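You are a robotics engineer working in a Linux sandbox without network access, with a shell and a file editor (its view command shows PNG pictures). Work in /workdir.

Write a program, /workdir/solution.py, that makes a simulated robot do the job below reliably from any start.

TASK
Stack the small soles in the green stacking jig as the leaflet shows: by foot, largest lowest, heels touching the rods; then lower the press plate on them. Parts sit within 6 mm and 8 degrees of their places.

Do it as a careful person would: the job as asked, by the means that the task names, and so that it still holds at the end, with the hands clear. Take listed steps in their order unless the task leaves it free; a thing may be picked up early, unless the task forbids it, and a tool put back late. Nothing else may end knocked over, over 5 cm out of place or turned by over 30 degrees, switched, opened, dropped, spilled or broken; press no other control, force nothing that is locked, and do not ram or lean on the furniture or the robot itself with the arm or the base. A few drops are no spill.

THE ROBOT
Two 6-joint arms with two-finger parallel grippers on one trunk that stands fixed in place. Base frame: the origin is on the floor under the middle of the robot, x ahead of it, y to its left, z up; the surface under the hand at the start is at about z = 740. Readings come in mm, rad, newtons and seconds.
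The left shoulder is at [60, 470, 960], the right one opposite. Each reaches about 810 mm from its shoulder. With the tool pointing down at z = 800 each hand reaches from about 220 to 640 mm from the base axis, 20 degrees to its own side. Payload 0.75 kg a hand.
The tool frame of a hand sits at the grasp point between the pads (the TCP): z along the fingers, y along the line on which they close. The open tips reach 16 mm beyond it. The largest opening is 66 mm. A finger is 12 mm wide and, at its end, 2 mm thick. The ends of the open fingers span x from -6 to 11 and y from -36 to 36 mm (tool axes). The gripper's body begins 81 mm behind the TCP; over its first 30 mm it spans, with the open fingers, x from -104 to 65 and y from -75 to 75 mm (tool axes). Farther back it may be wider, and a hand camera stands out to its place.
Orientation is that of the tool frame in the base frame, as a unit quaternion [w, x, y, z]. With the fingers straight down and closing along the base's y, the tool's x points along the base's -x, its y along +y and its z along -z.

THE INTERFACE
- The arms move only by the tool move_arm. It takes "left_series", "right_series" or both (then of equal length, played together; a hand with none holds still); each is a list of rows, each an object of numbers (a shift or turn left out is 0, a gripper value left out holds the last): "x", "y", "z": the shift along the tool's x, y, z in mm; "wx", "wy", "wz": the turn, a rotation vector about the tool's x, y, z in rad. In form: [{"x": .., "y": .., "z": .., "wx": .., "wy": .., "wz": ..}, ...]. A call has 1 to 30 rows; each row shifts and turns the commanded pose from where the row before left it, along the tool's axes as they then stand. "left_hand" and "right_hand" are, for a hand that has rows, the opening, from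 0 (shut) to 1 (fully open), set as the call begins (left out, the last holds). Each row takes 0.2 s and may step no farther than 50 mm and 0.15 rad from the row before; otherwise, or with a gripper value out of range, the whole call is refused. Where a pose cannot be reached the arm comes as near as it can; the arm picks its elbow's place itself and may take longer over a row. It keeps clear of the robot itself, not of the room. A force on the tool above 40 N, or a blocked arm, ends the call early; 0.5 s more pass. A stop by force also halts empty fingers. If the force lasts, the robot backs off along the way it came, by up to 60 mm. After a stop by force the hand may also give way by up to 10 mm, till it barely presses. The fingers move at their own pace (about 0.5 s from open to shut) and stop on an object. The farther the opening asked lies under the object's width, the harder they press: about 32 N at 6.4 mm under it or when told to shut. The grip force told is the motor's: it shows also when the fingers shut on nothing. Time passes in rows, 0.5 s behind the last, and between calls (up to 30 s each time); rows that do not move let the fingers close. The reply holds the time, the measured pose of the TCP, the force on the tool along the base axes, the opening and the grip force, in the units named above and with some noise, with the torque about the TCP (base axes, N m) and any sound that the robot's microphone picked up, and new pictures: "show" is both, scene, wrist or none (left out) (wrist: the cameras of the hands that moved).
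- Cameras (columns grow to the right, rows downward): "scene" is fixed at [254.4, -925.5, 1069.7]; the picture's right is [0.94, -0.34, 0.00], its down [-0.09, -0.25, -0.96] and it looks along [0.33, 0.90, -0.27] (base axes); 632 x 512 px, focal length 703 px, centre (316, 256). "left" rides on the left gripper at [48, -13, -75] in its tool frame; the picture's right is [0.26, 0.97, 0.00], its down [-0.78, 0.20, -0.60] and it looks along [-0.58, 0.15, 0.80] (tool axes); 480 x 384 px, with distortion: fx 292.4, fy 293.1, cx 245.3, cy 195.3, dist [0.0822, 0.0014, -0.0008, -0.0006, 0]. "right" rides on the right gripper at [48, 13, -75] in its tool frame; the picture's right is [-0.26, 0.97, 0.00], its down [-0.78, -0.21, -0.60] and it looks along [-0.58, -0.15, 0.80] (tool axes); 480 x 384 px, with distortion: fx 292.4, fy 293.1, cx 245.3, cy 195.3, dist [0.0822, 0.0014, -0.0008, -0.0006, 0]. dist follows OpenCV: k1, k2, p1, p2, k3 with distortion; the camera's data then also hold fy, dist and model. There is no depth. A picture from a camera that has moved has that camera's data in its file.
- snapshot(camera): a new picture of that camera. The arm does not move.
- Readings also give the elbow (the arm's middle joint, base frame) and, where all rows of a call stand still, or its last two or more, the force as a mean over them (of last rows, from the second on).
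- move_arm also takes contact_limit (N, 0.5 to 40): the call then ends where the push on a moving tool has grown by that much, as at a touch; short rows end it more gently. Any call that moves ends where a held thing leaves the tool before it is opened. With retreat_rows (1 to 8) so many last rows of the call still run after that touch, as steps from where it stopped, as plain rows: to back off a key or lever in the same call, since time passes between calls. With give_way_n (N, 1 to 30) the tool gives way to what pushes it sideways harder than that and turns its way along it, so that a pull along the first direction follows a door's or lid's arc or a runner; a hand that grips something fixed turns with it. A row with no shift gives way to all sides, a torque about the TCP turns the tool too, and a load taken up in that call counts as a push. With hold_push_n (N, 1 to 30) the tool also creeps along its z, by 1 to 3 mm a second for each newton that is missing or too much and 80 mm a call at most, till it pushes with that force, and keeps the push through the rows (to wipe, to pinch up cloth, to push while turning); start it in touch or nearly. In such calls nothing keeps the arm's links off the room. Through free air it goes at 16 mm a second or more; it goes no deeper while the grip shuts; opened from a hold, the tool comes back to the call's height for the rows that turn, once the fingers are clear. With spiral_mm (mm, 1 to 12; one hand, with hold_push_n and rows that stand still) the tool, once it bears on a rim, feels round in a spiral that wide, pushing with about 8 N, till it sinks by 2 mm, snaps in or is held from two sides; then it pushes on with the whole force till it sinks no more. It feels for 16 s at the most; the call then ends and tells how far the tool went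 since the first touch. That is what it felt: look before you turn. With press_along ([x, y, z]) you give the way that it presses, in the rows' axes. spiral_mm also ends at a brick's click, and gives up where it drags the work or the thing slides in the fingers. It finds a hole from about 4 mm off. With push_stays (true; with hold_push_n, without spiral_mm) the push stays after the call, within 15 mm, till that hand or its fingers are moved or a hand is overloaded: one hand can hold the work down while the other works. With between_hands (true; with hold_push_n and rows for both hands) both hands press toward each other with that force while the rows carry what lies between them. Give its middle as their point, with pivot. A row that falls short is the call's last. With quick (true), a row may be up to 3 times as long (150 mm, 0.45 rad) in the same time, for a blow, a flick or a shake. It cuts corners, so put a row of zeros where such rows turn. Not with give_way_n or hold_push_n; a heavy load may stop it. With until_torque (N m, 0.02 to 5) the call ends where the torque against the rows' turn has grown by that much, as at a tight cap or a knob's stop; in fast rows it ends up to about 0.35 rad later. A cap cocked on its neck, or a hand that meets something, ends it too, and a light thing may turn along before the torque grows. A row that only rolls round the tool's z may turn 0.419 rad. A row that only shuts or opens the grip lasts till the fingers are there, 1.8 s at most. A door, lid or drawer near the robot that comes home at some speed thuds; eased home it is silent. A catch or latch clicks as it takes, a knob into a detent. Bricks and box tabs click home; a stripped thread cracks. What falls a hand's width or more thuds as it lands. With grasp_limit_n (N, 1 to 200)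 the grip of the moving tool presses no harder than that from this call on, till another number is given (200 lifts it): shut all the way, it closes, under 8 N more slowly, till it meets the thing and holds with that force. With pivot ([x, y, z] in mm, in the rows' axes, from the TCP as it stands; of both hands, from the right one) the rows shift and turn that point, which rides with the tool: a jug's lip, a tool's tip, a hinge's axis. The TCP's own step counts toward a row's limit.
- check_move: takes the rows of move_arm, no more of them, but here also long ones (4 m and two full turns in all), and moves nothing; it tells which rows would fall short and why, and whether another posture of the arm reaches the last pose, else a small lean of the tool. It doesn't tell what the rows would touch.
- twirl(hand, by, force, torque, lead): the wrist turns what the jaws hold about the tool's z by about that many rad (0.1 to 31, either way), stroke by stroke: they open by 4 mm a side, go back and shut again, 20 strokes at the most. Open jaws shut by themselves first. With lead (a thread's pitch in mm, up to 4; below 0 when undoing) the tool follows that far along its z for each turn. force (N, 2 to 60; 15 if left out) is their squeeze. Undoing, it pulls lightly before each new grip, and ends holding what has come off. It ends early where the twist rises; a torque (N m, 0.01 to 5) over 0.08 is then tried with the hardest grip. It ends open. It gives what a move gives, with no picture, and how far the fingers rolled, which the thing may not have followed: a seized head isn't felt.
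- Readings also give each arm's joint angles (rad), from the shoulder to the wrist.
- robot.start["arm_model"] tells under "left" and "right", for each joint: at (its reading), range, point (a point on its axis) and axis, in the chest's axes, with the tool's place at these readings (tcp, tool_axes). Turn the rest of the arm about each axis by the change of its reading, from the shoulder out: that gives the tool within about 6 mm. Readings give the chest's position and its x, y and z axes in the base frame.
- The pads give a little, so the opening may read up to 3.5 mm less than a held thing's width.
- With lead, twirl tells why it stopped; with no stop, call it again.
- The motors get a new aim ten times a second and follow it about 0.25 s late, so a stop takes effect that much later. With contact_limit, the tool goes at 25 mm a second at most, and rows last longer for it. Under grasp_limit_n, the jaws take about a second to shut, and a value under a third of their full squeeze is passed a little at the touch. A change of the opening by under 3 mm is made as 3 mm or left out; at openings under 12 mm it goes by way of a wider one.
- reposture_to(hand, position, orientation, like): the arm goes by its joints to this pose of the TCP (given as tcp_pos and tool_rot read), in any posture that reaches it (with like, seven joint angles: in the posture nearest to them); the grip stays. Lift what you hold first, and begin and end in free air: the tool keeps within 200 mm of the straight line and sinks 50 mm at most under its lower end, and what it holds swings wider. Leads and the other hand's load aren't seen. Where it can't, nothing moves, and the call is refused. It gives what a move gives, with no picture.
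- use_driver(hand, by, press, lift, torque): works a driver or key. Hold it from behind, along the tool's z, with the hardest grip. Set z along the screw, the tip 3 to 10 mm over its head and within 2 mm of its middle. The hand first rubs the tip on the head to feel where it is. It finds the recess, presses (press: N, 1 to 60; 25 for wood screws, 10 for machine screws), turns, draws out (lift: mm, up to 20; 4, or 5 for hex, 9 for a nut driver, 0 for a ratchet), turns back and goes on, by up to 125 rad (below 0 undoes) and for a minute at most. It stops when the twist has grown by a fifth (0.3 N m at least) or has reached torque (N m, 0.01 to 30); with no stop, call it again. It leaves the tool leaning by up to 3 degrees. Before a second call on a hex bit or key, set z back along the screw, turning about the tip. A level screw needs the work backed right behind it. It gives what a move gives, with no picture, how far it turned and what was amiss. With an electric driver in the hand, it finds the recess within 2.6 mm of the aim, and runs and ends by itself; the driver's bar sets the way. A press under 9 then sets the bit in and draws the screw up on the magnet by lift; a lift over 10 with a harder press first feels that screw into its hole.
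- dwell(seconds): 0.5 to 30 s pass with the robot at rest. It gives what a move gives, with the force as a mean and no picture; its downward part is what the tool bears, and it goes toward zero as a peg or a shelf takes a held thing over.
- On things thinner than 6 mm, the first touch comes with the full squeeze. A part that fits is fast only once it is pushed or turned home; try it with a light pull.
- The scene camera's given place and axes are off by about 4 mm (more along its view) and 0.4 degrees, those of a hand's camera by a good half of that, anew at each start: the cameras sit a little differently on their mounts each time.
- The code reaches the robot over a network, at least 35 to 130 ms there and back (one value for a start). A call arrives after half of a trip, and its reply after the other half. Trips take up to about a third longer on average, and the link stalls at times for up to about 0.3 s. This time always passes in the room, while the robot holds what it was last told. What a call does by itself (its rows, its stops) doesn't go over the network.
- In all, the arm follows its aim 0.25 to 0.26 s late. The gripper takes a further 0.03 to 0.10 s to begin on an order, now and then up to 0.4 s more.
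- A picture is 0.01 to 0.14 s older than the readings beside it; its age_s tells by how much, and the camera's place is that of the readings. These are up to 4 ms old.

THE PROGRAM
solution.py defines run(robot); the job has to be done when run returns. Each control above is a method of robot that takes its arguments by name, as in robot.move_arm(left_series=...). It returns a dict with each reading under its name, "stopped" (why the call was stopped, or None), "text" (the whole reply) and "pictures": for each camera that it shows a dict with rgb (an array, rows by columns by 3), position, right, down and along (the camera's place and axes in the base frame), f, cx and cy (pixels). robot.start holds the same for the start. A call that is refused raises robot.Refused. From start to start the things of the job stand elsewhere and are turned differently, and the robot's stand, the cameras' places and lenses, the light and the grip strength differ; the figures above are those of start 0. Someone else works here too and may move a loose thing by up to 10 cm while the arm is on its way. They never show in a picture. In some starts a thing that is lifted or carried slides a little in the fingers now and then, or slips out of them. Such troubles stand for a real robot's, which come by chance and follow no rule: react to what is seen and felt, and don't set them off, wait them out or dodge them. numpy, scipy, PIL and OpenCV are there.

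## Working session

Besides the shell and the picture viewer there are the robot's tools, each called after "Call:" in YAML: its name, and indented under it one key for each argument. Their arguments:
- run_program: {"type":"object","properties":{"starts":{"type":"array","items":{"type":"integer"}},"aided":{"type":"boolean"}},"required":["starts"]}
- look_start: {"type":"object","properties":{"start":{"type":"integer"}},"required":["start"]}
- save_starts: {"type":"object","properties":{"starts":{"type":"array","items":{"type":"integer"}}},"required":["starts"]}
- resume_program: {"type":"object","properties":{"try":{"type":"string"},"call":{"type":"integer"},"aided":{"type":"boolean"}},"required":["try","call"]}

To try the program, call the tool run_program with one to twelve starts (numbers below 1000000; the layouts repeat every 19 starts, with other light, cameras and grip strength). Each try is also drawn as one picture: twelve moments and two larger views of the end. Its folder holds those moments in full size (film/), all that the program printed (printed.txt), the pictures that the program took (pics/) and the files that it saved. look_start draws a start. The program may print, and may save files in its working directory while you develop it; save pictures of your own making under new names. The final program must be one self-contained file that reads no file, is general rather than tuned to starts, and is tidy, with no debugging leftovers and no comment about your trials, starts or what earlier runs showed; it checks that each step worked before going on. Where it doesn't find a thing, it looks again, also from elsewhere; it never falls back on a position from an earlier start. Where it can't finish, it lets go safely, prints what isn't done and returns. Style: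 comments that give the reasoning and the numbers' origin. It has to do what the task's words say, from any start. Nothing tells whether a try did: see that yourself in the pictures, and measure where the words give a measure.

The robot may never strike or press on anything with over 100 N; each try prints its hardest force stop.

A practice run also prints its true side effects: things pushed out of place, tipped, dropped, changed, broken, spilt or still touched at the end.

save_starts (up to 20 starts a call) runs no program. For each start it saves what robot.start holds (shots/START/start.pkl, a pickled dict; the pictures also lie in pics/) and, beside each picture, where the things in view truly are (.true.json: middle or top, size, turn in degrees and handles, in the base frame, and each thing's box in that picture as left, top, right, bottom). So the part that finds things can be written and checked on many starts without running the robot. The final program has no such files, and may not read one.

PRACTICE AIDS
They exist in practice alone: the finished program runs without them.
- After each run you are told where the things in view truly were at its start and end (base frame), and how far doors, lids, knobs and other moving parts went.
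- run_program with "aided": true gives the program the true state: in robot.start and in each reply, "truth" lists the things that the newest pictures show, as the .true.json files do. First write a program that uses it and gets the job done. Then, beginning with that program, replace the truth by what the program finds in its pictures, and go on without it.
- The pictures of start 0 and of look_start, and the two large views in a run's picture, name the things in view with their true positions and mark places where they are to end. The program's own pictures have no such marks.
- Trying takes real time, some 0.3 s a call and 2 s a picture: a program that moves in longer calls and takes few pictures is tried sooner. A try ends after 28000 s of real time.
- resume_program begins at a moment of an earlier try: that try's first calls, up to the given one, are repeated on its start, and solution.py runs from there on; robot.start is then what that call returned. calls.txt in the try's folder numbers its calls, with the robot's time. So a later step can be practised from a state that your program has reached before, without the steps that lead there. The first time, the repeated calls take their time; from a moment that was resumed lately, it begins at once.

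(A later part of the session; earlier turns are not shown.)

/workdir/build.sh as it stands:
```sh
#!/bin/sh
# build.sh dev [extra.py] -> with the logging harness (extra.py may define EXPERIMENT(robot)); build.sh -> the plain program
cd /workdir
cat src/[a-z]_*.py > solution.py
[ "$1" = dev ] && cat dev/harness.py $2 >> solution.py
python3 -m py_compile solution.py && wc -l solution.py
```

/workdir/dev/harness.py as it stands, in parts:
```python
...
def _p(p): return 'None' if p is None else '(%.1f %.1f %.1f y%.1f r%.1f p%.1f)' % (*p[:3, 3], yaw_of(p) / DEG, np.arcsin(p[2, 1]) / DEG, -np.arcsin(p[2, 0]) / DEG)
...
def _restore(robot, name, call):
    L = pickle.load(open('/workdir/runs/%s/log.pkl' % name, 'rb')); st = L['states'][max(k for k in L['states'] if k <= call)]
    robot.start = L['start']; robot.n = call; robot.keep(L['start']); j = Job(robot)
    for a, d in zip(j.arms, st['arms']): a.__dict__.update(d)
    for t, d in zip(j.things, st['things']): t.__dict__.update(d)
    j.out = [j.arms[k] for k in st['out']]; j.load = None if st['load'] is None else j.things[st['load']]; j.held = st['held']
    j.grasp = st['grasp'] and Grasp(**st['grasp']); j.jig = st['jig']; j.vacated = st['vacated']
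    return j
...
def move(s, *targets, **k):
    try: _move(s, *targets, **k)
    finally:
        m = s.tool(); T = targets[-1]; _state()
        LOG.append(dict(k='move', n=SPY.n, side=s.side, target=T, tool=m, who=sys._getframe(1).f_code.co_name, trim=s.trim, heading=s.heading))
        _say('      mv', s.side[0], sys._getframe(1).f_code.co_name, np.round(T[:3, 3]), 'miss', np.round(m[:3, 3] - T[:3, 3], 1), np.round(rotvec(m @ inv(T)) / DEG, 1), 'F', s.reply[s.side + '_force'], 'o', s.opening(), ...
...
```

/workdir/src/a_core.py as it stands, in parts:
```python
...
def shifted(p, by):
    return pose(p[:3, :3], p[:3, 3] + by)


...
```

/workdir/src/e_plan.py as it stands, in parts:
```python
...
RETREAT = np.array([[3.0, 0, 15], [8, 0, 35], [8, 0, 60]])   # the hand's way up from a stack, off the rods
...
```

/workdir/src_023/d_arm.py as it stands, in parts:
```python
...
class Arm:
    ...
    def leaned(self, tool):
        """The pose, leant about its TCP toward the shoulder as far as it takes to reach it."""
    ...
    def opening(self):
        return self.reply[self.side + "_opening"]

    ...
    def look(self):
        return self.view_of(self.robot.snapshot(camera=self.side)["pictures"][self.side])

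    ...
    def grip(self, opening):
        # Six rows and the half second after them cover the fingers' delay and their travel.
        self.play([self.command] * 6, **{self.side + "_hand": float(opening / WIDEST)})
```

```bash
cd /workdir && cat src/f_job.py
```

```text
# ---------------------------------------------------------------- the job

# Places to look at, the likeliest first: the boards beside the jig, the table before it, then all round.
SURVEY = [(x, side * y) for x, y in ((0, 230), (-130, 270), (0, 380), (-170, 70), (0, 50), (-150, 430),
                                     (130, 350), (0, 520), (-150, 560), (150, 500)) for side in (1, -1)]


HEEL_BITE = 2.2


class Job:
    def __init__(self, robot):
        self.robot = robot
        self.arms = [Arm(robot, side) for side in ("left", "right")]
        self.soles = [Sole(colour, foot) for colour in SIZES for foot in (1, -1)]
        self.plate = Plate()
        self.things = self.soles + [self.plate]
        self.jig = np.eye(4)          # all poses stay in the frame in which the jig first stood
        self.found_jig = self.ready = False
        self.out = list(self.arms)    # the arms that are not parked
        self.hints = []               # places where something showed that needs a closer look
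        self.vacated = []             # level places from which a sole was taken
        self.carries = dict.fromkeys(self.things, 0)
        self.load = None              # the thing in the hand,
        self.grasp = self.held = None  # how it was taken, and its pose in the tool's frame

    # -- getting about

    def obstacles(self, but=None):
        return np.concatenate([apply(self.jig, JIG_BODY), LEAFLET] + [
            apply(thing.pose, thing.body) for thing in self.things if thing.pose is not None and thing is not but])

    def park(self, arm):
        rest = arm.base @ pose(DOWN, (280, 420 * arm.sign, 1020))
        arm.move(*route(arm, arm.tool(), rest, self.obstacles()), pace=45)
        self.out.remove(arm)

    def travel(self, arm, goal):
        """Only one arm is out at a time."""
        for other in [other for other in self.out if other is not arm]:
            self.park(other)
        self.out = [arm]
        arm.move(*route(arm, arm.tool(), goal, self.obstacles(self.load), self.load, self.held),
                 pace=25 if self.load else 40)

    def look_at(self, points, distance, arm=None, avoid=(), slant=0):
        """Looks with the arm that is out, unless the other one is much nearer."""
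        if arm is None:
            arm = min(self.arms, key=lambda arm: np.linalg.norm(apply(arm.base, arm.shoulder) - points.mean(0))
                      - 150 * (arm in self.out))
        if arm.opening() < WIDEST - 4:
            arm.grip(WIDEST)
        self.travel(arm, viewpoint(arm, points, distance, self.obstacles(), avoid, slant))
        return arm.look()

    # -- the jig and the arms' errors

    def find_jig(self):
        def pictures():
            yield View(self.robot.start["pictures"]["scene"])
            for arm in self.arms:
                yield arm.view_of(self.robot.start["pictures"][arm.side])
            for arm in self.arms:
                for y, yaw in ((250, 0), (100, -45), (250, 45)):
                    arm.move(pose(rot(yaw * arm.sign * DEG * Z) @ DOWN, (330, y * arm.sign, 1050)))
                    yield arm.look()
                arm.move(pose(DOWN, (280, 420 * arm.sign, 1050)))

        for view in pictures():
            rough = spot_jig(view, JIG_HEIGHT, (450, 0), (250, 350), np.arange(0, 360, 4) * DEG)
            fit = Fit(match_lines, [view], rough, (0.05, 0.05, 0.1, 20, 20, 10), (10, 8, 6, 4, 3, 2, 2))
            if fit.share > 0.65 and fit.count > 70:
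                for arm in self.arms:
                    arm.base = inv(flat_pose(*fit.pose[:2, 3], JIG_HEIGHT, yaw_of(fit.pose)))
                self.found_jig = True
                return
        raise Trouble("the jig is not to be seen")

    def calibrate(self, arm):
        """Each picture of the jig's print tells where the camera truly is. Six from different
        postures bring the hand from some 15 mm and 5 degrees to under 1 mm and 0.1 degrees."""
        postures = []
        for distance in (330, 290, 250) * 4:
            if len(arm.sightings) == 6:
                return
            view = self.look_at(LINE_POINTS[::6], distance, arm, postures)
            postures.append(view.joints)
            rough = spot_jig(view, 0, (0, 0), (60, 60), np.arange(-10, 11, 2) * DEG)
            fit = Fit(match_lines, [view], rough, [0.1] * 3 + [20] * 3, (10, 8, 6, 4, 3, 2, 2), pivot=view.pose)
            if fit.share > 0.7 and fit.count > 100:
                arm.calibrate(view, inv(fit.pose) @ view.pose, fit.information)
        if len(arm.sightings) < 4:
            raise Trouble(f"the {arm.side} hand's camera does not show the jig clearly")

    def over_jig(self, thing):
        return thing.pose is not None and np.any(np.all(
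            np.abs(apply(inv(self.jig) @ thing.pose, thing.outline)[:, :2]) < JIG_HALF - 10, axis=1))

    def follow_jig(self, view):
        """The jig stands loose. Where it has shifted, its places and what is stacked in it go along."""
        def fit_in(view, start):
            for thing in filter(self.over_jig, self.things):
                view.hide(apply(thing.pose, thing.body), 1)
            fit = Fit(match_lines, [view], start, (1e-3, 1e-3, 0.03, 5, 5, 0.5), (8, 5, 3, 2, 2))
            return fit.pose if fit.share > 0.7 and fit.count > 25 else None

        found = fit_in(view, self.jig)
        if found is None:
            view = self.look_at(apply(self.jig, LINE_POINTS[::6]), 330)
            rough = spot_jig(view, 0, self.jig[:2, 3], (120, 120), yaw_of(self.jig) + np.arange(-30, 31, 2) * DEG)
            found = fit_in(view, self.jig)
            found = fit_in(view, rough) if found is None else found
        if found is None:
            raise Trouble("the jig does not show clearly")
        moved = flat_pose(*found[:2, 3], 0, yaw_of(found)) @ inv(self.jig)
        self.jig = moved @ self.jig
        for thing in self.things:
            thing.goal = moved @ thing.goal
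            if thing.stacked:
                thing.pose = moved @ thing.pose

    # -- finding the parts

    def note(self, view):
        """Takes in the parts that a picture shows where none was known to be."""
        def known(thing, pixel):
            if thing.pose is None:
                return False
            mark = apply(thing.pose, thing.mark)
            return np.linalg.norm(view.on_plane(pixel, mark[2])[0] - mark) < DOT_RADIUS

        for colour, pixel in spot_dots(view):
            pair = [sole for sole in self.soles if sole.colour == colour]
            if any(known(sole, pixel) for sole in pair):
                continue
            (other, _), (fit, sole) = sorted(((search(sole, view, pixel), sole) for sole in pair),
                                             key=lambda found: found[0].score)
            if fit.share < 0.7 or not lies_plausibly(sole, fit.pose, view):
                continue
            # The feet differ by the bend of the toe, so most of the outline has to show.
            if fit.score > max(70, other.score + 20):
                sole.pose, sole.stacked = fit.pose, False
            else:
                self.hints.append(apply(fit.pose, sole.edge[::4]))
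        for pixel in spot_knobs(view):
            if known(self.plate, pixel):
                continue
            fit = search(self.plate, view, pixel)
            if fit.share < 0.55 or fit.count < 30 or not lies_plausibly(self.plate, fit.pose, view):
                continue
            if fit.share > 0.85 and fit.count > 90:
                self.plate.pose, self.plate.stacked = fit.pose, False
            else:
                self.hints.append(apply(fit.pose, self.plate.edge[::3]))

    def survey(self, wanted, first=()):
        """Looks round, at the places in `first` to begin with, until all these things are found."""
        def missing():
            return [thing for thing in wanted if thing.pose is None]

        first, places = list(first), list(SURVEY)
        while missing() and places:
            if first:
                place = first.pop(0)
            else:
                # Of the likeliest places left, one on the side of the arm that is out saves a change of arms.
                place = max(places[:5], key=lambda place: self.out[0].sign * place[1] > 0)
                places.remove(place)
            self.hints = []
            try:
                self.note(self.look_at((*place, 10) + 110 * circle(16), 330))
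                for hint in self.hints[:3]:
                    if missing():
                        self.note(self.look_at(hint, 230))
            except Trouble as trouble:
                print(trouble)
        return not missing()

    def track(self, thing, view, close):
        fit = refit(thing, view, thing.pose, CLOSE_UP if close else SEEN_BEFORE)
        if not close:
            fit = levelled(thing, view, fit)
        if fit.share > 0.7 and fit.count > 25:
            thing.pose = fit.pose
            return True
        return False

    def seek(self, thing, last=None):
        """Finds a thing, beginning round the place from which it fell or was moved."""
        thing.pose = None
        first = [] if last is None else [last[:2] + step for step in ((0, 0), (0, 100), (0, -100))]
        if not self.survey([thing], first):
            raise Trouble(f"the {thing.name} is not to be found")

    def inspect(self, thing):
        """Measures where a thing lies now."""
        if thing.pose is None:
            self.seek(thing)
        postures = []
        for _ in range(3):
            # From straight above, the outline of the sole below would hug that of the top one.
            view = self.look_at(apply(thing.pose, thing.edge[::3]), 210, avoid=postures, slant=25 * self.over_jig(thing))
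            postures.append(view.joints)
            self.note(view)
            if self.track(thing, view, close=False):
                if thing is not self.plate and self.over_jig(thing):
                    self.follow_jig(view)
                return
            self.seek(thing, thing.pose[:3, 3])
        raise Trouble(f"the {thing.name} does not show clearly")

    # -- handling

    def pick(self, arm, thing, grasp, roll):
        def target(above):
            return arm.leaned(shifted(rolled(thing, thing.pose, roll) @ grasp.tool, above * Z))

        self.travel(arm, target(60))
        arm.grip(grasp.opening)
        # The second look is from where the tips are just above the thing.
        for heights in ((42, 33, 26), (19, 12, 6, 0)):
            if not self.track(thing, arm.look(), close=True):
                raise Trouble(f"the {thing.name} is no longer where it was")
            arm.descend(map(target, heights))
        self.load, self.grasp, self.held = thing, grasp, inv(grasp.tool)
        arm.grip(0)
        if not thing.pinch(self.held, arm.opening()):
            raise Trouble(f"the fingers did not close on the {thing.name}")
        if thing is not self.plate and tilt_of(thing.pose) < 3 * DEG and thing.pose[2, 3] < 0 and abs(thing.pose[1, 3]) > SHELF[1, 1]:
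            self.vacated.append(flat_pose(*thing.pose[:3, 3], yaw_of(thing.pose)))
        arm.move(target(45), pace=12)

    def regard(self, arm):
        """Measures how the load sits in the hand; false if the picture does not tell."""
        view = arm.look()
        fit = find_in_hand(self.load, view, self.held, arm.opening())
        if fit.share > 0.7:
            self.held = inv(view.tool) @ fit.pose
        return fit.share > 0.7

    def rating(self, arm, spot):
        """The cost of putting the load at that spot as it is held, and the tool's pose for it."""
        grasp = Grasp(inv(self.held), self.grasp.opening, arm.opening(), 0)
        cost, roll = rate(arm, self.load, [grasp], spot, self.obstacles(self.load))
        return cost[0], rolled(self.load, spot, roll[0]) @ grasp.tool

    def aim(self, arm, spot, look=True):
        if look and not self.regard(arm):
            raise Trouble(f"the {self.load.name} does not show well in the hand")
        cost, tool = self.rating(arm, spot)
        if not np.isfinite(cost):
            raise Trouble(f"the {self.load.name} cannot be put there as it is held")
        return tool

    def let_go(self, arm, spot, way=RETREAT * Z):
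        self.load.pose, self.load.squash, self.load = spot, 1.0, None
        arm.grip(self.grasp.opening)
        tool = arm.tool()
        arm.move(*(arm.leaned(shifted(tool, shift)) for shift in way), pace=15)

    def lay(self, arm, spot):
        """Puts the load down on the table or a board."""
        self.travel(arm, arm.leaned(shifted(self.aim(arm, spot, look=False), 30 * Z)))
        self.regard(arm)
        target = self.aim(arm, spot, look=False)
        arm.move(shifted(target, 10 * Z), pace=12, leeway=CLOSE)
        arm.move(shifted(target, -2 * Z), pace=6, learn=False)
        self.let_go(arm, spot)

    def lay_anywhere(self, arm):
        spots = list(free_spots(self.load, self.obstacles(self.load), self.vacated))
        if not spots:
            raise Trouble(f"there is no room to put the {self.load.name} down")
        here = arm.tool()[:3, 3]
        self.lay(arm, min(spots, key=lambda found: self.rating(arm, found[0])[0] + found[1]
                          + np.linalg.norm(found[0][:3, 3] - here) / 30)[0])

    def stack(self, arm):
        """Comes in from the toe's side and down along the rods, and lets go 1.5 mm above the stack.

        The squeezed heel is set 1 mm deeper between the rods than it can stay, so that it bears on
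        both once it has swollen. Set much deeper, it would spring back and turn.
        """
        spot = self.load.goal

        def at(height, ahead=-HEEL_BITE):
            return arm.leaned(shifted(target, ahead * spot[:3, 0] + height * Z))

        target = self.aim(arm, spot, look=False)
        self.travel(arm, at(28, ahead=25))
        for _ in range(3):
            target = self.aim(arm, spot)
            wanted = at(1.5) @ self.held
            arm.move(at(22), pace=10, leeway=CLOSE)
            arm.descend(map(at, (16, 11, 6, 1.5)))
            self.regard(arm)
            if arm.miss(wanted @ inv(self.held)) < 2.2:
                break
        self.let_go(arm, spot, RETREAT @ spot[:3, :3].T)

    def thread(self, arm):
        """Lowers the plate over the rods. Its holes have 1 mm of play, and the rods' tips catch 2 mm more.

        A joint that turns back sticks at first, which throws the hand aside. So the plate comes
        from well above, in short moves of which each corrects the one before.
        """
        spot = self.plate.goal
        rise = ROD_TOP - spot[2, 3]

        def at(height):
            return arm.leaned(shifted(target, (rise + height) * Z))

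        target = self.aim(arm, spot, look=False)
        self.travel(arm, at(30))
        for _ in range(4):
            target = self.aim(arm, spot)
            arm.descend(map(at, (22, 16, 11, 7, 3)))
            arm.move(at(-11), pace=3, learn=False)
            self.regard(arm)
            if apply(arm.tool() @ self.held, Plate.HOLES)[:, 2].max() < ROD_TOP - 3:
                arm.move(at(-rise - 3), pace=3, learn=False)
                self.let_go(arm, spot)
                return
            arm.move(at(30), pace=8)
        raise Trouble("the plate does not go over the rods")

    def carry(self, thing, aside=False):
        """Takes a thing to its place, or one step nearer to it; with `aside`, out of the way."""
        self.carries[thing] += 1
        planned = plan(thing, self.arms, self.obstacles(thing), self.vacated, aside)
        if planned is None:
            return self.make_room(thing)
        arm, grasp, roll, spot = planned
        # Should this come to nothing, another grasp is tried next.
        grasp.cost += 3
        self.pick(arm, thing, grasp, roll)
        if not self.regard(arm) or not np.isfinite(self.rating(arm, spot)[0]):
            self.lay_anywhere(arm)
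        elif spot is not thing.goal:
            self.lay(arm, spot)
            grasp.cost -= 3
        elif thing is self.plate:
            self.thread(arm)
        else:
            self.stack(arm)

    def make_room(self, thing):
        """Where the fingers find no room beside a thing, its nearest loose neighbour is cleared away."""
        def gap(other):
            return np.linalg.norm(apply(other.pose, other.edge)[:, None] - apply(thing.pose, thing.edge), axis=2).min()

        loose = [other for other in self.todo() if other is not thing and other.pose is not None]
        for other in sorted(loose, key=gap):
            if gap(other) < 40 and plan(other, self.arms, self.obstacles(other), self.vacated, aside=True):
                return self.carry(other, aside=True)
        raise Trouble(f"no grasp serves for the {thing.name}")

    def recover(self):
        """After a trouble: lifts the hand clear, and puts the load down or finds where it fell."""
        arm, thing = self.out[0], self.load
        here = arm.tool()[:3, 3]
        if np.all(np.abs(here[:2] - self.jig[:2, 3]) < JIG_HALF + 70):
            # The top sole of each stack may have been struck, and is checked again.
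            for stack in (self.soles[0::2], self.soles[1::2]):
                if not any(self.over_jig(sole) for sole in stack if not sole.stacked and sole is not thing):
                    for sole in [sole for sole in stack if sole.stacked][-1:]:
                        sole.stacked = False
        if thing:
            arm.grip(0)
            if not thing.pinch(self.held, arm.opening()):
                thing.pose, thing.squash, self.load = None, 1.0, None
                arm.grip(self.grasp.opening)
        # After a stop the arm first sags; the trim learns that on the way up.
        for rise in (25, 25) if here[2] < 170 else (0,):
            arm.move(arm.leaned(shifted(arm.tool(), rise * Z)), pace=15, leeway=np.inf)
        if self.load:
            self.regard(arm)
            self.lay_anywhere(arm)
        elif thing:
            self.seek(thing, here)

    # -- the order of work

    def seated(self, thing):
        """Within about half of what the task allows, or three quarters after several tries."""
        off, share = inv(thing.goal) @ thing.pose, 0.5 if self.carries[thing] < 4 else 0.75
        return (np.linalg.norm(off[:2, 3]) < 6 * share and abs(yaw_of(off)) < 8 * DEG * share
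                and abs(off[2, 3]) < 5 and tilt_of(off) < 4 * DEG)

    def in_the_way(self, thing):
        """The highest part that lies on this one or, astray, over the jig."""
        def covers(other):
            outline = apply(thing.pose, thing.outline)[:, :2].astype(np.float32)
            return other.pose[2, 3] > thing.pose[2, 3] + 4 and any(
                cv2.pointPolygonTest(outline, point, True) > 3 for point in apply(other.pose, other.body)[:, :2].tolist())

        def astray(other):
            return self.over_jig(other) and not self.seated(other) and not (
                self.over_jig(thing) and (self.seated(thing) or thing.pose[2, 3] > other.pose[2, 3]))

        others = [other for other in self.things if other is not thing and other.pose is not None and not other.stacked]
        return max((other for other in others if covers(other) or astray(other)),
                   key=lambda other: other.pose[2, 3], default=None)

    def advance(self, thing):
        """One step toward having the thing in its place."""
        other = None if thing.pose is None else self.in_the_way(thing)
        self.inspect(other or thing)
        if other is not self.in_the_way(thing):
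            return
        if other:
            self.carry(other, aside=True)
        elif self.seated(thing):
            thing.stacked = True
        else:
            self.carry(thing)

    def prepare(self):
        if not self.found_jig:
            self.find_jig()
        for arm in self.arms:
            self.calibrate(arm)
        self.survey(self.things)
        self.ready = True

    def todo(self):
        return [thing for thing in self.things if not thing.stacked]

    def work(self):
        """A clean job takes some 25 steps and two carries a part; the limits end a hopeless one."""
        troubles, shaken = 0, False
        for _ in range(150):
            if not self.todo() or troubles > 20 or max(self.carries.values()) > 10:
                return
            try:
                if shaken:
                    self.recover()
                    shaken = False
                elif not self.ready:
                    self.prepare()
                else:
                    self.advance(self.todo()[0])
            except Trouble as trouble:
                print(trouble)
                troubles, shaken = troubles + 1, True

    def withdraw(self):
        """Ends with empty hands, well away from the work."""
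        for arm in list(self.out):
            # A load for which no free spot serves goes back where it came from, or is let go at last.
            ways = [self.lay_anywhere, lambda arm: self.lay(arm, self.load.pose), lambda arm: self.let_go(arm, None)]
            for _ in range(5):
                try:
                    if self.load:
                        ways.pop(0)(arm)
                    self.park(arm)
                    break
                except Trouble as trouble:
                    print(trouble)


def run(robot):
    job = Job(robot)
    job.work()
    job.withdraw()
    if job.todo():
        print("Not done. Not in place:", ", ".join(thing.name for thing in job.todo()))
    else:
        print("The soles are stacked and the press plate lies on them.")
```

```bash
cd /workdir && cat dev/harness.py && cat dev/bad.py && ls runs/023_start62 | head -30 && python3 dev/bad.py 2.3 023
```

```text
# ======== development harness (never part of the final file)
import pickle, sys, time, traceback
LOG = []; _views = []; _truth = {}
class _Spy:
    def __init__(s, robot): s._r = robot; s.n = 0; s.start = robot.start; s.Refused = robot.Refused; s.t = 0; s.keep(robot.start)
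    def keep(s, r):
        s.truth = {t['name']: t for t in (r.get('truth') or [])}; _truth.update(s.truth); s.t = r.get('time_s', s.t)
    def __getattr__(s, k):
        f = getattr(s._r, k)
        def g(**kw):
            r = f(**kw); s.n += 1; s.keep(r)
            if k != 'snapshot':
                side = 'left' if 'left_series' in kw else 'right'
                LOG.append(dict(k='call', n=s.n, t=s.t, name=k, side=side, stopped=r.get('stopped'), force=r.get(side + '_force'), opening=r.get(side + '_opening'), text=r['text'] if r.get('stopped') or 'thud' in r['text'] or 'sound' in r['text'].lower() else None))
            return r
        return g
def _say(*a):
    with open('trace.txt', 'a') as f: print('%3d %5.0f' % (SPY.n, SPY.t), *a, file=f)
def _p(p): return 'None' if p is None else '(%.1f %.1f %.1f y%.1f r%.1f p%.1f)' % (*p[:3, 3], yaw_of(p) / DEG, np.arcsin(p[2, 1]) / DEG, -np.arcsin(p[2, 0]) / DEG)
def _tr(thing):
    t = SPY.truth.get(thing.name); j = _truth.get('stacking jig')
    if not t or not j: return ''
    c = np.array(t['centre']) - np.r_[j['centre'][:2], 754]
    return 'true(%.0f %.0f %.1f y%.0f t%s)' % (c[0], c[1], c[2] - (17 if isinstance(thing, Plate) else 9.5), wrap((t['yaw'] - j['yaw']) * DEG) / DEG, t.get('tilt'))
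_view_of = Arm.view_of
def view_of(s, picture):
    v = _view_of(s, picture); v.id = len(_views); v.n = SPY.n
    _views.append(dict(png=cv2.imencode('.png', v.rgb)[1], focal=v.focal, centre=v.centre, dist=v.dist, pose=v.pose, tool=v.tool, joints=v.joints, side=s.side, opening=s.opening(), mount=s.camera_mount(s.errors), n=SPY.n, truth=SPY.truth, read=v.read))
    return v
Arm.view_of = view_of
def _logfit(who, thing, view, start, f):
    name = thing.name if thing else 'jig'
    LOG.append(dict(k='fit', who=who, name=name, view=getattr(view, 'id', None), start=start, pose=f.pose, share=f.share, count=f.count, score=f.score))
    if who != 'search' or f.share > .6: _say('   fit', who, name, 'v%s' % getattr(view, 'id', None), 'n%d s%.2f sc%.0f' % (f.count, f.share, f.score), _p(f.pose), 'd' + _p(inv(start) @ f.pose), _tr(thing) if thing else '')
_fit = Fit.__init__
def fit_init(s, match, views, start, *a, **k):
    _fit(s, match, views, start, *a, **k)
    if match is match_lines: _logfit(sys._getframe(1).f_code.co_name, None, views[-1], start, s)
Fit.__init__ = fit_init
_refit, _levelled, _search = refit, levelled, search
def refit(thing, view, start, *a, **k):
    f = _refit(thing, view, start, *a, **k); who = sys._getframe(1).f_code.co_name
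    if who not in ('levelled', 'fit_from'): _logfit(who, thing, view, start, f)
    return f
def levelled(thing, view, fit):
    f = _levelled(thing, view, fit); who = sys._getframe(1).f_code.co_name
    if who != 'search' and f is not fit: _logfit('level', thing, view, fit.pose, f)
    return f
def search(thing, view, *a):
    f = _search(thing, view, *a); _logfit('search', thing, view, f.pose, f); return f
_fih = find_in_hand
def find_in_hand(thing, view, held, *a):
    f = _fih(thing, view, held, *a); _logfit('regard', thing, view, view.tool @ held, f); return f
_jinit = Job.__init__
def jinit(s, r):
    global JOB
    JOB = s; _jinit(s, r)
Job.__init__ = jinit
STATES = {}
def _state():
    j = JOB; ix = lambda t: None if t is None else j.things.index(t)
    STATES[SPY.n] = dict(arms=[{k: getattr(a, k) for k in ('base', 'errors', 'command', 'trim', 'heading', 'reply')} for a in j.arms],
        things=[{k: getattr(t, k) for k in ('pose', 'stacked', 'squash', 'goal') if hasattr(t, k)} for t in j.things], out=[j.arms.index(a) for a in j.out],
        load=ix(j.load), held=j.held, grasp=j.grasp and dict(j.grasp.__dict__), jig=j.jig, vacated=list(j.vacated))
    for a in STATES[SPY.n]['arms']: a['reply'] = {k: v for k, v in a['reply'].items() if k not in ('pictures', 'text', 'truth')}
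def _restore(robot, name, call):
    L = pickle.load(open('/workdir/runs/%s/log.pkl' % name, 'rb')); st = L['states'][max(k for k in L['states'] if k <= call)]
    robot.start = L['start']; robot.n = call; robot.keep(L['start']); j = Job(robot)
    for a, d in zip(j.arms, st['arms']): a.__dict__.update(d)
    for t, d in zip(j.things, st['things']): t.__dict__.update(d)
    j.out = [j.arms[k] for k in st['out']]; j.load = None if st['load'] is None else j.things[st['load']]; j.held = st['held']
    j.grasp = st['grasp'] and Grasp(**st['grasp']); j.jig = st['jig']; j.vacated = st['vacated']
    return j
_play = Arm.play
def play(s, commands, **k):
    before = s.read()
    try: _play(s, commands, **k)
    finally: LOG.append(dict(k='play', n=SPY.n, side=s.side, before=before, commands=np.array(commands), read=s.read(), options=k, opening=s.opening(), force=s.reply[s.side + '_force'], heading=s.heading.copy())); _state()
Arm.play = play
_move = Arm.move
def move(s, *targets, **k):
    try: _move(s, *targets, **k)
    finally:
        m = s.tool(); T = targets[-1]; _state()
        LOG.append(dict(k='move', n=SPY.n, side=s.side, target=T, tool=m, who=sys._getframe(1).f_code.co_name, trim=s.trim, heading=s.heading))
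        _say('      mv', s.side[0], sys._getframe(1).f_code.co_name, np.round(T[:3, 3]), 'miss', np.round(m[:3, 3] - T[:3, 3], 1), np.round(rotvec(m @ inv(T)) / DEG, 1), 'F', s.reply[s.side + '_force'], 'o', s.opening(), 'st%.0f' % s.stretch(T))
Arm.move = move
_plan = plan
def plan(thing, *a, **k):
    r = _plan(thing, *a, **k)
    if r is None: _say('NOPLAN', thing.name); return
    arm, g, roll, spot = r; z = g.tool[:3, 2]
    _say('PLAN', thing.name, arm.side, 'F' if g.tool[0, 0] > 0 else 'U', 'x%.0f lean%.0f/%.0f roll%.0f' % ((g.tool[:3, 3] + 16 * z)[0], np.arctan2(z[0], -z[2]) / DEG, np.arctan2(z[1], -z[2]) / DEG, roll / DEG), 'goal' if spot is thing.goal else 'relay' + _p(spot))
    return r
_letgo = Job.let_go
def let_go(s, arm, spot, *a):
    p = arm.tool() @ s.held; _say('LETGO', s.load.name, 'goal' if spot is s.load.goal else 'relay', 'None' if spot is None else _p(inv(spot) @ p)); _letgo(s, arm, spot, *a)
Job.let_go = let_go
_adv = Job.advance
def advance(s, thing):
    _adv(s, thing)
    if thing.pose is not None and s.over_jig(thing) and thing.pose is not thing.goal: _say('CHECK', thing.name, 'ok' if thing.stacked else 'BAD', _p(inv(thing.goal) @ thing.pose), 'jig', _p(s.jig))
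Job.advance = advance
_tinit = Trouble.__init__
def tinit(s, *a): _tinit(s, *a); _say('TROUBLE', *a)
Trouble.__init__ = tinit
_run = run
def run(robot):
    global SPY
    np.set_printoptions(precision=1, suppress=True, linewidth=170)
    SPY = _Spy(robot); t0 = time.time()
    try: (EXPERIMENT if 'EXPERIMENT' in globals() else _run)(SPY)
    except BaseException: print(traceback.format_exc()[-900:])
    finally:
        pickle.dump(dict(log=LOG, views=_views, states=STATES, start=dict(SPY.start)), open('log.pkl', 'wb')); print('calls', SPY.n, 'sim', round(SPY.t), 'real', round(time.time() - t0))
import sys,re,glob,numpy as np
nums=lambda s:[float(x) for x in re.findall(r'-?\d+\.\d',s)]
G={'green':-1.3,'red':-8.8,'blue':-16.6,'yellow':-24.9}
lim=float(sys.argv[1])
for run in [r for a in sys.argv[2:] for r in sorted(glob.glob(f'/workdir/runs/{a}*'))]:
    let=None; lines=open(run+'/trace.txt').read().splitlines(); plan=''
    for k,l in enumerate(lines):
        w=l.split()
        if w[2]=='LETGO': let=(nums(l.split('(')[1]),w[3],w[4],w[0],k,plan) if 'goal' in l and 'sole' in l else None
        if let and w[2]=='fit' and w[3] in('track','level') and w[4]==let[1] and w[5]==let[2]: p=nums(l.split('(')[1])
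        if let and w[2] in('PLAN','CHECK'):
            foot=1 if let[2]=='left' else -1; g=G[let[1].split('-')[0]]; dy=p[1]-53.5*foot
            if abs(dy)>lim:
                mv=lambda s:re.search(r'miss (\[.*?\]) (\[.*?\]) F (\[.*?\])',s).groups()
                m1=mv(next(x for x in lines[let[4]::-1] if ' mv ' in x)); m2=mv(next(x for x in lines[let[4]:] if ' mv ' in x))
                print(run[-11:],let[3],let[1][0]+let[2][0].upper(),let[5],'let',let[0],'F',m1[2],'-> %.1f %.1f %.1f'%(p[0]-g,dy,p[3]),'up',m2[0])
            let=None
        if w[2]=='PLAN': plan=' '.join(w[6:10])
calls.txt
film
film.png
log.pkl
pics
printed.txt
solution.py
trace.txt
023_start62 148 gR right F x-28 lean10/0 let [-3.0, -0.1, 1.1, 0.1, 2.7, 0.5] F [-7.4, -6.8, 2.2] -> 3.7 14.3 21.1 up [ 1.5 -0.7 -0.5]
023_start62 354 rR right F x-26 lean7/0 let [-2.9, 0.6, 3.6, 0.1, 3.3, -0.5] F [-1.0, -0.3, 0.7] -> 0.6 10.9 13.1 up [-0.1  0.2  2. ]
023_start62 380 rR right F x35 lean30/0 let [-3.4, -0.6, 0.3, -0.1, -0.5, 1.0] F [-5.3, -6.6, 0.7] -> -0.7 -2.5 -3.1 up [2.2 2.2 7.3]
023_start63 354 bR right F x32 lean30/0 let [-3.3, -0.0, -0.0, 0.1, -0.3, 1.2] F [-3.1, -3.4, 0.4] -> -0.7 2.7 3.1 up [-0.1  0.9  1.5]
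023_start67 287 bL left F x-23 lean0/0 let [-2.5, -1.5, 2.1, -0.0, -0.0, -0.3] F [-4.2, 4.4, 0.0] -> -0.1 -2.7 -3.1 up [ 1.3  2.3 -2.7]
```

```bash
cd /workdir && awk '$1>=128 && $1<=160' runs/023_start62/trace.txt | cut -c1-200; echo; awk '$1>=340 && $1<=362' runs/023_start62/trace.txt | cut -c1-200; cat dev/show.py
```

```text
128   242       mv r descend [-197.  -44.   48.] miss [-1.3  0.  -0.4] [0.  0.  0.2] F [0.7, -0.1, 1.8] o 66.0 st494
129   243       mv r descend [-197.  -44.   39.] miss [-0.6  0.3  0.6] [0.1 0.  0.1] F [0.5, 0.0, 1.4] o 66.0 st494
130   245       mv r descend [-197.  -44.   32.] miss [-0.  -0.8 -0.7] [-0.2  0.  -0. ] F [-0.5, 0.6, 1.8] o 66.0 st493
131   245    fit track green-dot right sole v39 n61 s0.91 sc58 (-190.4 -15.1 -16.0 y75.6 r0.6 p0.6) d(-0.4 -0.2 0.0 y-0.0 r-0.0 p0.0) true(-191 -14 -14.5 y76 t0)
132   246       mv r descend [-197.  -45.   25.] miss [-0.  -0.5 -0.1] [-0.3  0.  -0.1] F [-0.6, 0.0, 1.6] o 66.0 st493
133   247       mv r descend [-197.  -45.   18.] miss [-0.3  1.   0.1] [0.2 0.2 0.1] F [-0.1, -0.2, 1.4] o 66.0 st492
134   248       mv r descend [-197.  -45.   12.] miss [ 0.4 -0.1 -0.3] [-0.1  0.3 -0.1] F [0.0, -0.6, 0.7] o 66.0 st492
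135   250       mv r descend [-197.  -45.    6.] miss [ 1.9 -0.2  0.7] [-0.1 -0.4 -0. ] F [0.7, 0.3, 1.2] o 66.0 st492
137   253       mv r pick [-197.  -45.   51.] miss [ 0.2 -2.4 -3. ] [-0.2  0.3 -0.3] F [0.3, 0.6, -2.4] o 35.0 st494
138   253    fit regard green-dot right sole v40 n42 s0.98 sc38 (-190.1 -16.6 27.1 y75.7 r0.8 p1.4) d(2.2 -0.0 0.9 y0.3 r0.0 p0.3) true(-192 -16 27.5 y76 t1)
141   270       mv r travel [ -9. -54.  50.] miss [-0.3  0.4  3.6] [ 0.2 -0.2 -0.1] F [-4.9, -4.7, 0.9] o 35.0 st595
142   270    fit regard green-dot right sole v41 n42 s1.00 sc38 (23.2 -52.3 34.8 y0.2 r5.2 p-2.5) d(0.2 0.0 0.4 y0.1 r0.1 p-0.4) true(21 -53 34.5 y1 t5)
143   272       mv r stack [-37. -54.  44.] miss [-0.3  0.6 -3.4] [-0.   0.   0.1] F [7.5, 6.7, -3.1] o 35.0 st586
144   272       mv r descend [-37. -54.  38.] miss [-1.5 -0.4 -3.3] [-0.2  0.1  0.3] F [2.9, 3.7, -0.2] o 35.0 st586
145   274       mv r descend [-37. -54.  33.] miss [-0.2  0.8  4.9] [ 0.2 -0.1 -0.1] F [-5.5, -4.9, 0.5] o 35.0 st586
146   275       mv r descend [-37. -54.  28.] miss [0.4 1.6 1.9] [ 0.4 -0.2  0. ] F [-5.9, -6.3, 0.2] o 35.0 st586
147   276       mv r descend [-37. -54.  23.] miss [-1.3 -0.5 -1.8] [-0.3  0.3  0.1] F [-7.4, -6.8, 2.2] o 35.0 st585
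148   276    fit regard green-dot right sole v42 n41 s1.00 sc37 (-5.7 -54.0 1.0 y0.1 r2.6 p0.7) d(0.5 0.0 0.1 y0.0 r-0.0 p0.2) true(-7 -54 0.5 y0 t2)
148   276 LETGO green-dot right sole goal (-3.0 -0.1 1.1 y0.1 r2.7 p0.5)
150   280       mv r let_go [-30. -55.  79.] miss [ 1.5 -0.7 -0.5] [ 0.1  0.3 -0.6] F [-0.5, -0.2, -2.0] o 66.0 st595
151   282       mv r travel [ 27. -83. 136.] miss [ 1.5 -1.5 -0.2] [-0.5 -0.1 -0.3] F [9.3, 5.7, 0.0] o 66.0 st575
152   282    fit search green-dot right sole v43 n128 s0.91 sc99 (2.4 -39.2 0.1 y21.1 r-0.0 p0.0) d(0.0 0.0 0.0 y-0.0 r-0.0 p-0.0) true(2 -39 -0.5 y21 t0)
152   282    fit track green-dot right sole v43 n127 s0.91 sc105 (2.5 -39.5 0.3 y21.1 r-0.6 p-0.1) d(-0.0 -0.3 0.3 y-0.1 r-0.6 p-0.1) true(2 -39 -0.5 y21 t0)
152   282    fit level green-dot right sole v43 n127 s0.91 sc98 (2.4 -39.2 0.1 y21.1 r-0.0 p0.0) d(0.0 0.3 -0.3 y0.1 r0.6 p0.1) true(2 -39 -0.5 y21 t0)
152   282    fit fit_in jig v43 n95 s0.98 sc89 (0.7 -0.2 0.8 y-0.1 r0.0 p-0.0) d(0.9 -0.3 0.8 y-0.0 r0.0 p-0.0) 
152   282 PLAN green-dot right sole right F x-28 lean10/0 roll3 goal
153   287       mv r travel [-26. -51.  83.] miss [-1.2  3.4  3.4] [ 0.5 -0.5  0.3] F [-7.0, -5.5, -0.4] o 66.0 st595
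155   289    fit track green-dot right sole v44 n70 s0.95 sc53 (2.9 -39.3 -0.5 y21.2 r-0.1 p0.0) d(0.4 -0.2 -0.6 y0.1 r-0.1 p0.0) true(2 -39 -0.5 y21 t0)
156   291       mv r descend [-25. -52.  65.] miss [ 0.7 -2.7 -1.2] [0.  0.1 0.2] F [0.9, 1.4, 1.3] o 66.0 st593
157   292       mv r descend [-25. -52.  56.] miss [0.1 0.1 1.7] [-0.1 -0.   0.2] F [-4.7, -4.6, 1.3] o 66.0 st592
158   294       mv r descend [-25. -52.  49.] miss [-0.6 -1.2 -3.5] [-0.4  0.2 -0.3] F [-2.2, -1.7, 0.5] o 66.0 st592
159   294    fit track green-dot right sole v45 n62 s0.94 sc55 (3.0 -39.2 -0.4 y21.3 r-0.1 p0.3) d(0.1 0.1 0.1 y0.1 r-0.0 p0.3) true(2 -39 -0.5 y21 t0)
160   295       mv r descend [-25. -51.  42.] miss [1.1 3.4 2.5] [ 0.5 -0.3  0.1] F [0.1, 0.5, 0.9] o 66.0 st592

340   647       mv r descend [-197.   -3.   25.] miss [-0.3 -0.6 -0. ] [-0.2 -0.1 -0.1] F [0.3, 1.2, 1.6] o 64.0 st577
341   648       mv r descend [-197.   -3.   18.] miss [-0.1 -0.5  0.9] [-0.1 -0.1  0.1] F [0.8, 1.1, 0.5] o 64.0 st576
342   650       mv r descend [-197.   -3.   12.] miss [-0.7  0.3 -0.8] [0.  0.1 0.1] F [-4.1, -6.6, 0.9] o 64.0 st576
343   651       mv r descend [-197.   -3.    6.] miss [1.5 0.7 1. ] [ 0.4  0.  -0.1] F [-2.5, -3.7, 1.2] o 64.0 st576
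345   655       mv r pick [-197.   -3.   51.] miss [ 1.1 -2.1 -3.5] [-0.3 -0.  -0.4] F [0.6, 1.8, -2.4] o 32.3 st578
346   655    fit regard red-dot right sole v86 n48 s1.00 sc43 (-189.8 -33.6 25.9 y-76.8 r-0.2 p-0.7) d(1.1 -0.6 0.1 y-1.4 r0.1 p-0.5) true(-190 -33 26.5 y-76 t1)
347   661       mv r travel [-13. -54.  70.] miss [0.2 0.2 1.3] [0.1 0.1 0. ] F [-6.6, -6.1, -0.4] o 32.3 st594
348   661    fit regard red-dot right sole v87 n45 s0.96 sc42 (16.3 -51.4 51.4 y0.5 r6.3 p-3.0) d(-0.0 0.3 -0.3 y0.2 r-0.1 p0.3) true(16 -52 52.5 y1 t7)
349   663       mv r stack [-40. -55.  64.] miss [-2.4 -1.2 -1.2] [-0.5  0.2  0.2] F [-1.6, -0.8, -1.7] o 32.3 st591
350   664       mv r descend [-40. -55.  58.] miss [2.4 1.3 1.1] [ 0.4 -0.2 -0.1] F [-5.3, -5.6, 0.7] o 32.3 st590
351   666       mv r descend [-40. -55.  53.] miss [-1.1 -2.6 -7.7] [-0.5  0.5 -0.2] F [3.5, 4.2, -0.7] o 32.3 st590
352   666       mv r descend [-40. -55.  48.] miss [1.5 1.  4.8] [ 0.2 -0.3 -0.2] F [-5.9, -5.4, 0.0] o 32.3 st589
353   668       mv r descend [-40. -55.  44.] miss [-0.8  0.1  0.4] [0.2 0.  0.3] F [-1.0, -0.3, 0.7] o 32.3 st589
354   668    fit regard red-dot right sole v88 n44 s0.94 sc39 (-12.6 -53.1 22.9 y0.1 r3.1 p-0.3) d(0.1 -0.2 0.4 y-0.2 r0.1 p-0.6) true(-13 -53 23.5 y0 t3)
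354   668 LETGO red-dot right sole goal (-2.9 0.6 3.6 y0.1 r3.3 p-0.5)
356   672       mv r let_go [-33. -55. 104.] miss [-0.1  0.2  2. ] [-0.2  0.2 -0.2] F [0.2, -0.9, -2.2] o 64.4 st596
357   674       mv r travel [ 20. -83. 155.] miss [ 0.8 -2.8 -1. ] [-0.1 -0.3 -0.3] F [8.6, 5.6, 0.0] o 64.4 st574
358   674    fit search red-dot left sole v89 n87 s0.62 sc45 (-8.1 -43.1 18.8 y13.5 r0.0 p-0.0) d(0.0 0.0 0.0 y0.0 r0.0 p0.0) true(-9 53 18.5 y-1 t0)
358   674    fit search red-dot right sole v89 n131 s0.94 sc108 (-8.2 -42.6 18.5 y13.1 r-0.0 p-0.0) d(0.0 0.0 0.0 y0.0 r-0.0 p0.0) true(-8 -42 18.5 y13 t0)
358   674    fit track red-dot right sole v89 n132 s0.94 sc109 (-8.2 -42.8 18.7 y13.0 r-0.3 p-0.1) d(-0.0 -0.2 0.2 y-0.1 r-0.3 p-0.1) true(-8 -42 18.5 y13 t0)
358   674    fit level red-dot right sole v89 n131 s0.94 sc108 (-8.2 -42.6 18.5 y13.1 r-0.0 p-0.0) d(0.0 0.2 -0.2 y0.1 r0.3 p0.1) true(-8 -42 18.5 y13 t0)
358   674    fit fit_in jig v89 n105 s0.99 sc99 (0.4 -0.3 0.8 y-0.0 r0.0 p0.0) d(0.5 -0.7 0.8 y0.0 r0.0 p0.0) 
358   674 PLAN red-dot right sole right F x35 lean30/0 roll0 goal
359   680       mv r travel [ 18. -37. 100.] miss [-3.3  4.4  2.2] [ 0.4 -0.   0.6] F [0.1, 1.7, 1.3] o 64.4 st587
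361   681    fit track red-dot right sole v90 n133 s0.95 sc89 (-8.0 -42.3 18.0 y13.5 r-0.1 p0.2) d(0.3 0.3 -0.6 y0.4 r-0.1 p0.2) true(-8 -42 18.5 y13 t0)
362   683       mv r descend [ 18. -36.  82.] miss [ 0.1 -1.  -2.5] [-0.2  0.5  0.1] F [-2.6, -2.6, 2.0] o 64.4 st586
exec(open('/workdir/dev/common.py').read())
def load(run):
    L=pickle.load(open(f'/workdir/runs/{run}/log.pkl','rb')); return L
def getview(L,i):
    d=L['views'][i]; d['rgb']=cv2.imdecode(d['png'],1); v=mkview(d); v.tool=d['tool']; v.hide_fingers(d['tool'],d['opening']); v.id=i; return v
THINGS={t.name:t for t in [Sole(c,f) for c in SIZES for f in(1,-1)]+[Plate()]}
def truepose(L,i,name):
    T=L['views'][i]['truth']; j=next(v['truth']['stacking jig'] for v in L['views'][i::-1]+L['views'] if 'stacking jig' in v['truth'])
    if name not in T: return None
    t=T[name]; c=np.array(t['centre'])-np.r_[j['centre'][:2],754]
    return flat_pose(c[0],c[1],c[2]-(17 if name=='press plate' else 9.5),(t['yaw']+90)*DEG)
def overlay(L,i,scale=1,gain=1.3):
    v=getview(L,i); sets=[]
    for e in L['log']:
        if e['k']=='fit' and e['view']==i and e['who']!='search' and e['name']!='jig':
            t=THINGS[e['name']]; t.squash=1
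            if e['who']=='regard' and hasattr(t,'walls'): t.pinch(inv(v.tool)@e['start'],v.opening)
            E=t.edge*[1,getattr(t,'squash',1),1]
            sets=[(v.project(apply(e['start'],E)),(0,0,255)),(v.project(apply(e['pose'],E)),(255,0,0))]
    v.rgb=np.clip(v.rgb*gain,0,255).astype(np.uint8)
    return draw(v,sets,scale)
if __name__=='__main__':
    L=load(sys.argv[1]); ids=list(map(int,sys.argv[2:]))
    sheet([overlay(L,i,1.5 if len(ids)<=6 else 1) for i in ids],'/workdir/v/a.png',cols=2 if len(ids)<=4 else 3,labels=ids)
```

```bash
cd /workdir && cat dev/exp_roll.py; sed -n 145,153p runs/023_start62/calls.txt | cut -c1-250; cat dev/rolls.py; cat dev/ed.py; cat dev/final.py; cat dev/sum.py
```

```text
def EXPERIMENT(robot):
    global rolled
    job = _restore(robot, RUN, CALL); job.ready = job.found_jig = True; t = job.things[IDX]; base = rolled
    for lift, comp in TRIALS:
        def rolled(thing, spot, roll):
            if spot is not thing.goal: return base(thing, spot, roll)
            heel = pose(position=(-thing.half[0] + 15) * X)
            return base(thing, shifted(spot, lift * (roll != 0) * Z) @ heel @ pose(rot(-comp * roll * Z)) @ inv(heel), roll)
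        try:
            job.inspect(t)
            for g, c in zip(t.grasps, [g.cost for g in Sole(t.colour, t.foot).grasps]): g.cost = c
            job.carry(t); job.inspect(t)
            let = [l for l in open('trace.txt') if 'LETGO' in l][-1].split('(')[1].strip()
            print(lift, comp, let, _p(inv(t.goal) @ t.pose)[:24])
        except Trouble as e: print(e); job.recover()
RUN, CALL, IDX = '020_start54', 275, 4
TRIALS = [(0, 0), (3, 0), (6, 0), (0, .35), (3, .35), (3, 0), (6, 0), (0, .35), (-3, 0), (3, .2)]
145 273.5 s move_arm
146 274.8 s move_arm
147 276.0 s move_arm
148 276.1 s snapshot
149 278.2 s move_arm
150 280.2 s move_arm
151 282.1 s move_arm
152 282.4 s snapshot
153 287.2 s move_arm
import sys,re,glob,numpy as np
nums=lambda s:[float(x) for x in re.findall(r'-?\d+\.\d',s)]
G={'green':-1.3,'red':-8.8,'blue':-16.6,'yellow':-24.9}
R=[]
for run in [r for a in sys.argv[1:] for r in sorted(glob.glob(f'/workdir/runs/{a}*'))]:
    let=None
    for l in open(run+'/trace.txt'):
        w=l.split()
        if w[2]=='LETGO': let=(nums(l.split('(')[1]),w[3],w[4]) if 'goal' in l and 'sole' in l else None
        if let and w[2]=='fit' and w[3] in('track','level') and w[4]==let[1] and w[5]==let[2]: p=nums(l.split('(')[1])
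        if let and w[2] in('PLAN','CHECK'):
            foot=1 if let[2]=='left' else -1; g=G[let[1].split('-')[0]]
            R.append([foot,list(G).index(let[1].split('-')[0]),*let[0],p[0]-g,p[1]-53.5*foot,p[3]]); let=None
R=np.array(R); R=R[np.argsort(R[:,6])]
np.set_printoptions(precision=1,suppress=True,linewidth=170)
if len(R)<45: print('foot lvl  x y z yaw roll pitch -> x y yaw'); print(R)
for lo,hi in((-20,-10.5),(-10.5,-4.5),(-4.5,-2),(-2,2),(2,4.5),(4.5,20)):
    S=R[(R[:,6]>=lo)&(R[:,6]<hi)]
    if len(S): print(lo,hi,len(S),'letgo',S[:,2:8].mean(0),'final',S[:,8:].mean(0),'sd',S[:,8:].std(0),'max',abs(S[:,8:]).max(0))
for f in(1,-1):
    S=R[(abs(R[:,6])<2.5)&(R[:,0]==f)]; print('foot',f,len(S),S[:,2:8].mean(0),S[:,8:].mean(0),S[:,8:].std(0))
def sub(path, pairs):
    s=open(path).read()
    for a,b in pairs:
        assert s.count(a)==1,(path,a,s.count(a))
        s=s.replace(a,b)
    open(path,'w').write(s)
def between(path,a,b):
    s=open(path).read(); i=s.index(a); return s[i:s.index(b,i)] if b else s[i:]
A,B,C,D,E,F=('/workdir/src/'+n for n in('a_core.py','b_jig.py','c_things.py','d_arm.py','e_plan.py','f_job.py'))
# last known truth of every part in aided runs, relative to its goal
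import pickle,glob,sys,numpy as np
G={'green':-1.3,'red':-8.8,'blue':-16.6,'yellow':-24.9}
for r in [r for a in sys.argv[1:] for r in sorted(glob.glob(f'/workdir/runs/{a}*'))]:
    L=pickle.load(open(r+'/log.pkl','rb')); T={}
    for v in L['views']: T.update(v['truth'])
    j=T['stacking jig']; out=[]
    for n,t in T.items():
        c=np.array(t['centre'][:2])-j['centre'][:2]; yaw=(t.get('yaw',0)-j['yaw']+180)%360-180
        if 'sole' in n and '-dot' in n: out.append('%s%s(%.0f,%.0f,%.0f)'%(n[0],n.split()[1][0].upper(),c[0]-G[n.split('-')[0]],c[1]-53.5*(1 if 'left' in n else -1),yaw))
        if n=='press plate': out.append('P(%.0f,%.0f,%.0f z%.0f)'%(c[0]+54.8,c[1],yaw,t['centre'][2]))
    print(r.split('/')[-1],' '.join(sorted(out)))
#!/usr/bin/env python3
# short summary of runs: plans, troubles, slides, checks
import sys,re,glob
runs=[r.split('/')[-1] for a in sys.argv[1:] for r in sorted(glob.glob(f'/workdir/runs/{a}*'))]
nums=lambda s:[float(x) for x in re.findall(r'-?\d+\.\d',s)]
for run in runs:
    out=[]; roll=''
    for l in open(f'/workdir/runs/{run}/trace.txt'):
        w=l.split()
        if w[2]=='PLAN': out.append('%s%s:%s%s'%(w[3][0],w[4][0].upper(),re.search(r' (left|right) [FU] ',l).group(1)[0],('B' if ' x-' not in l else '')+('' if 'goal' in l else '>')))
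        if w[2]=='LETGO' and 'goal' in l:
            r=nums(l.split('(')[1])[4]
            if abs(r)>2.5: out[-1]+='r%.0f'%r
        if w[2]=='CHECK':
            d=nums(l.split('(')[1]); out.append('%s(%.0f,%.0f,%.0f°)'%('=' if 'ok' in w else '#%s BAD'%w[0],d[0],d[1],d[3])); j=nums(l.split('jig (')[1])
            if max(map(abs,j))>1.2: out.append('JIG%s'%j[:4])
        if w[2]=='TROUBLE': out.append('[%s %s]'%(w[0],' '.join(w[3:])[:90]))
        if w[2]=='fit' and w[3]=='regard':
            d=nums(l.split(' d(')[1].split(')')[0]); s=float(re.search(r' s(\d\.\d\d)',l).group(1))
            if max(map(abs,d[:3]))>5 or max(map(abs,d[3:]))>7 or s<.75: out.append('{%s slide %s s%.2f}'%(w[0],' '.join('%.0f'%x for x in d),s))
    print(run,' '.join(out)[:1500])
```

```bash
cd /workdir && cat > dev/exp_kick.py <<'EOF'

def EXPERIMENT(robot):
    job = _restore(robot, RUN, CALL); job.ready = job.found_jig = True; arm = job.out[0]; t = job.load
    def tell(tag):
        v = arm.look(); T = robot.truth.get(t.name)
        print(tag, 'o', arm.opening(), 'tool', _p(arm.tool())[:22], arm.reply[arm.side + '_force'], T and (T['centre'], T['yaw'], T.get('tilt')))
    tell('held')
    for o in STEPS:
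        arm.grip(o); tell('open')
    tool = arm.tool()
    for shift in RETREAT:
        arm.move(arm.leaned(shifted(tool, shift)), pace=15); tell('up')
RUN, CALL = '023_start62', 148
STEPS = (66,)
EOF
./build.sh dev dev/exp_kick.py
```

```text
1585 solution.py
```

Call:
resume_program:
  try: "023_start62"
  call: 148
  aided: true

```text
start 62: the program ran to its end; ended at 283 s after 9 calls; force stops 0; side effects: none; picture: runs/024_start62/film.png
truly, at the start (base frame, mm): red-dot right sole middle [563.0, 402.0, 758.0], turned -88.0 degrees; yellow-dot left sole middle [573.0, 311.0, 758.0], turned -95.0 degrees; green-dot right sole middle [553.0, 224.0, 758.0], turned -93.0 degrees; blue-dot left sole middle [452.0, 324.0, 758.0], turned -5.0 degrees; green-dot left sole middle [559.0, -177.0, 758.0], turned -94.0 degrees; yellow-dot right sole middle [568.0, -266.0, 758.0], turned -91.0 degrees; red-dot left sole middle [547.0, -355.0, 758.0], turned -99.0 degrees; blue-dot right sole middle [383.0, 275.0, 758.0], turned 178.0 degrees; press plate middle [388.0, -310.0, 772.0], turned 99.0 degrees; press plate board middle [499.0, -259.0, 748.0], turned -96.0 degrees; stacking jig middle [540.0, 20.0, 796.0], turned -90.0 degrees; sole board middle [503.0, 313.0, 744.0], turned -91.0 degrees
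truly, at the end (base frame, mm): red-dot right sole middle [563.0, 402.0, 758.0], turned -88.0 degrees; yellow-dot left sole middle [573.0, 311.0, 758.0], turned -95.0 degrees; green-dot right sole middle [542.0, -26.0, 763.0], turned -86.0 degrees; blue-dot left sole middle [452.0, 324.0, 758.0], turned -5.0 degrees; green-dot left sole middle [538.0, 75.0, 763.0], turned -89.0 degrees; yellow-dot right sole middle [568.0, -266.0, 758.0], turned -91.0 degrees; red-dot left sole middle [547.0, -355.0, 758.0], turned -99.0 degrees; blue-dot right sole middle [383.0, 275.0, 758.0], turned 178.0 degrees; press plate middle [388.0, -310.0, 772.0], turned 99.0 degrees; stacking jig middle [540.0, 20.0, 796.0], turned -90.0 degrees; press plate board middle [499.0, -259.0, 748.0], turned -96.0 degrees; stacking leaflet middle [801.0, 3.0, 873.0], turned -88.0 degrees; sole board middle [503.0, 313.0, 744.0], turned -91.0 degrees
held o 35.0 tool (-37.9 -54.8 21.7 y-0. [-7.4, -6.8, 2.2] ([533.0, -34.0, 764.0], -90.0, 2)
open o 66.0 tool (-37.8 -55.0 19.3 y-1. [2.2, 2.6, 0.9] ([542.0, -26.0, 763.0], -86.0, 0)
up o 66.0 tool (-32.2 -55.5 36.8 y-1. [1.4, 1.2, -2.3] ([542.0, -26.0, 763.0], -86.0, 0)
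up o 66.0 tool (-29.5 -54.9 57.4 y-1. [-1.9, -1.8, -2.2] ([542.0, -26.0, 763.0], -86.0, 0)
up o 66.0 tool (-29.7 -55.4 76.1 y-0. [4.4, 3.4, -1.5] ([542.0, -26.0, 763.0], -86.0, 0)
calls 157 sim 282 real 4
```

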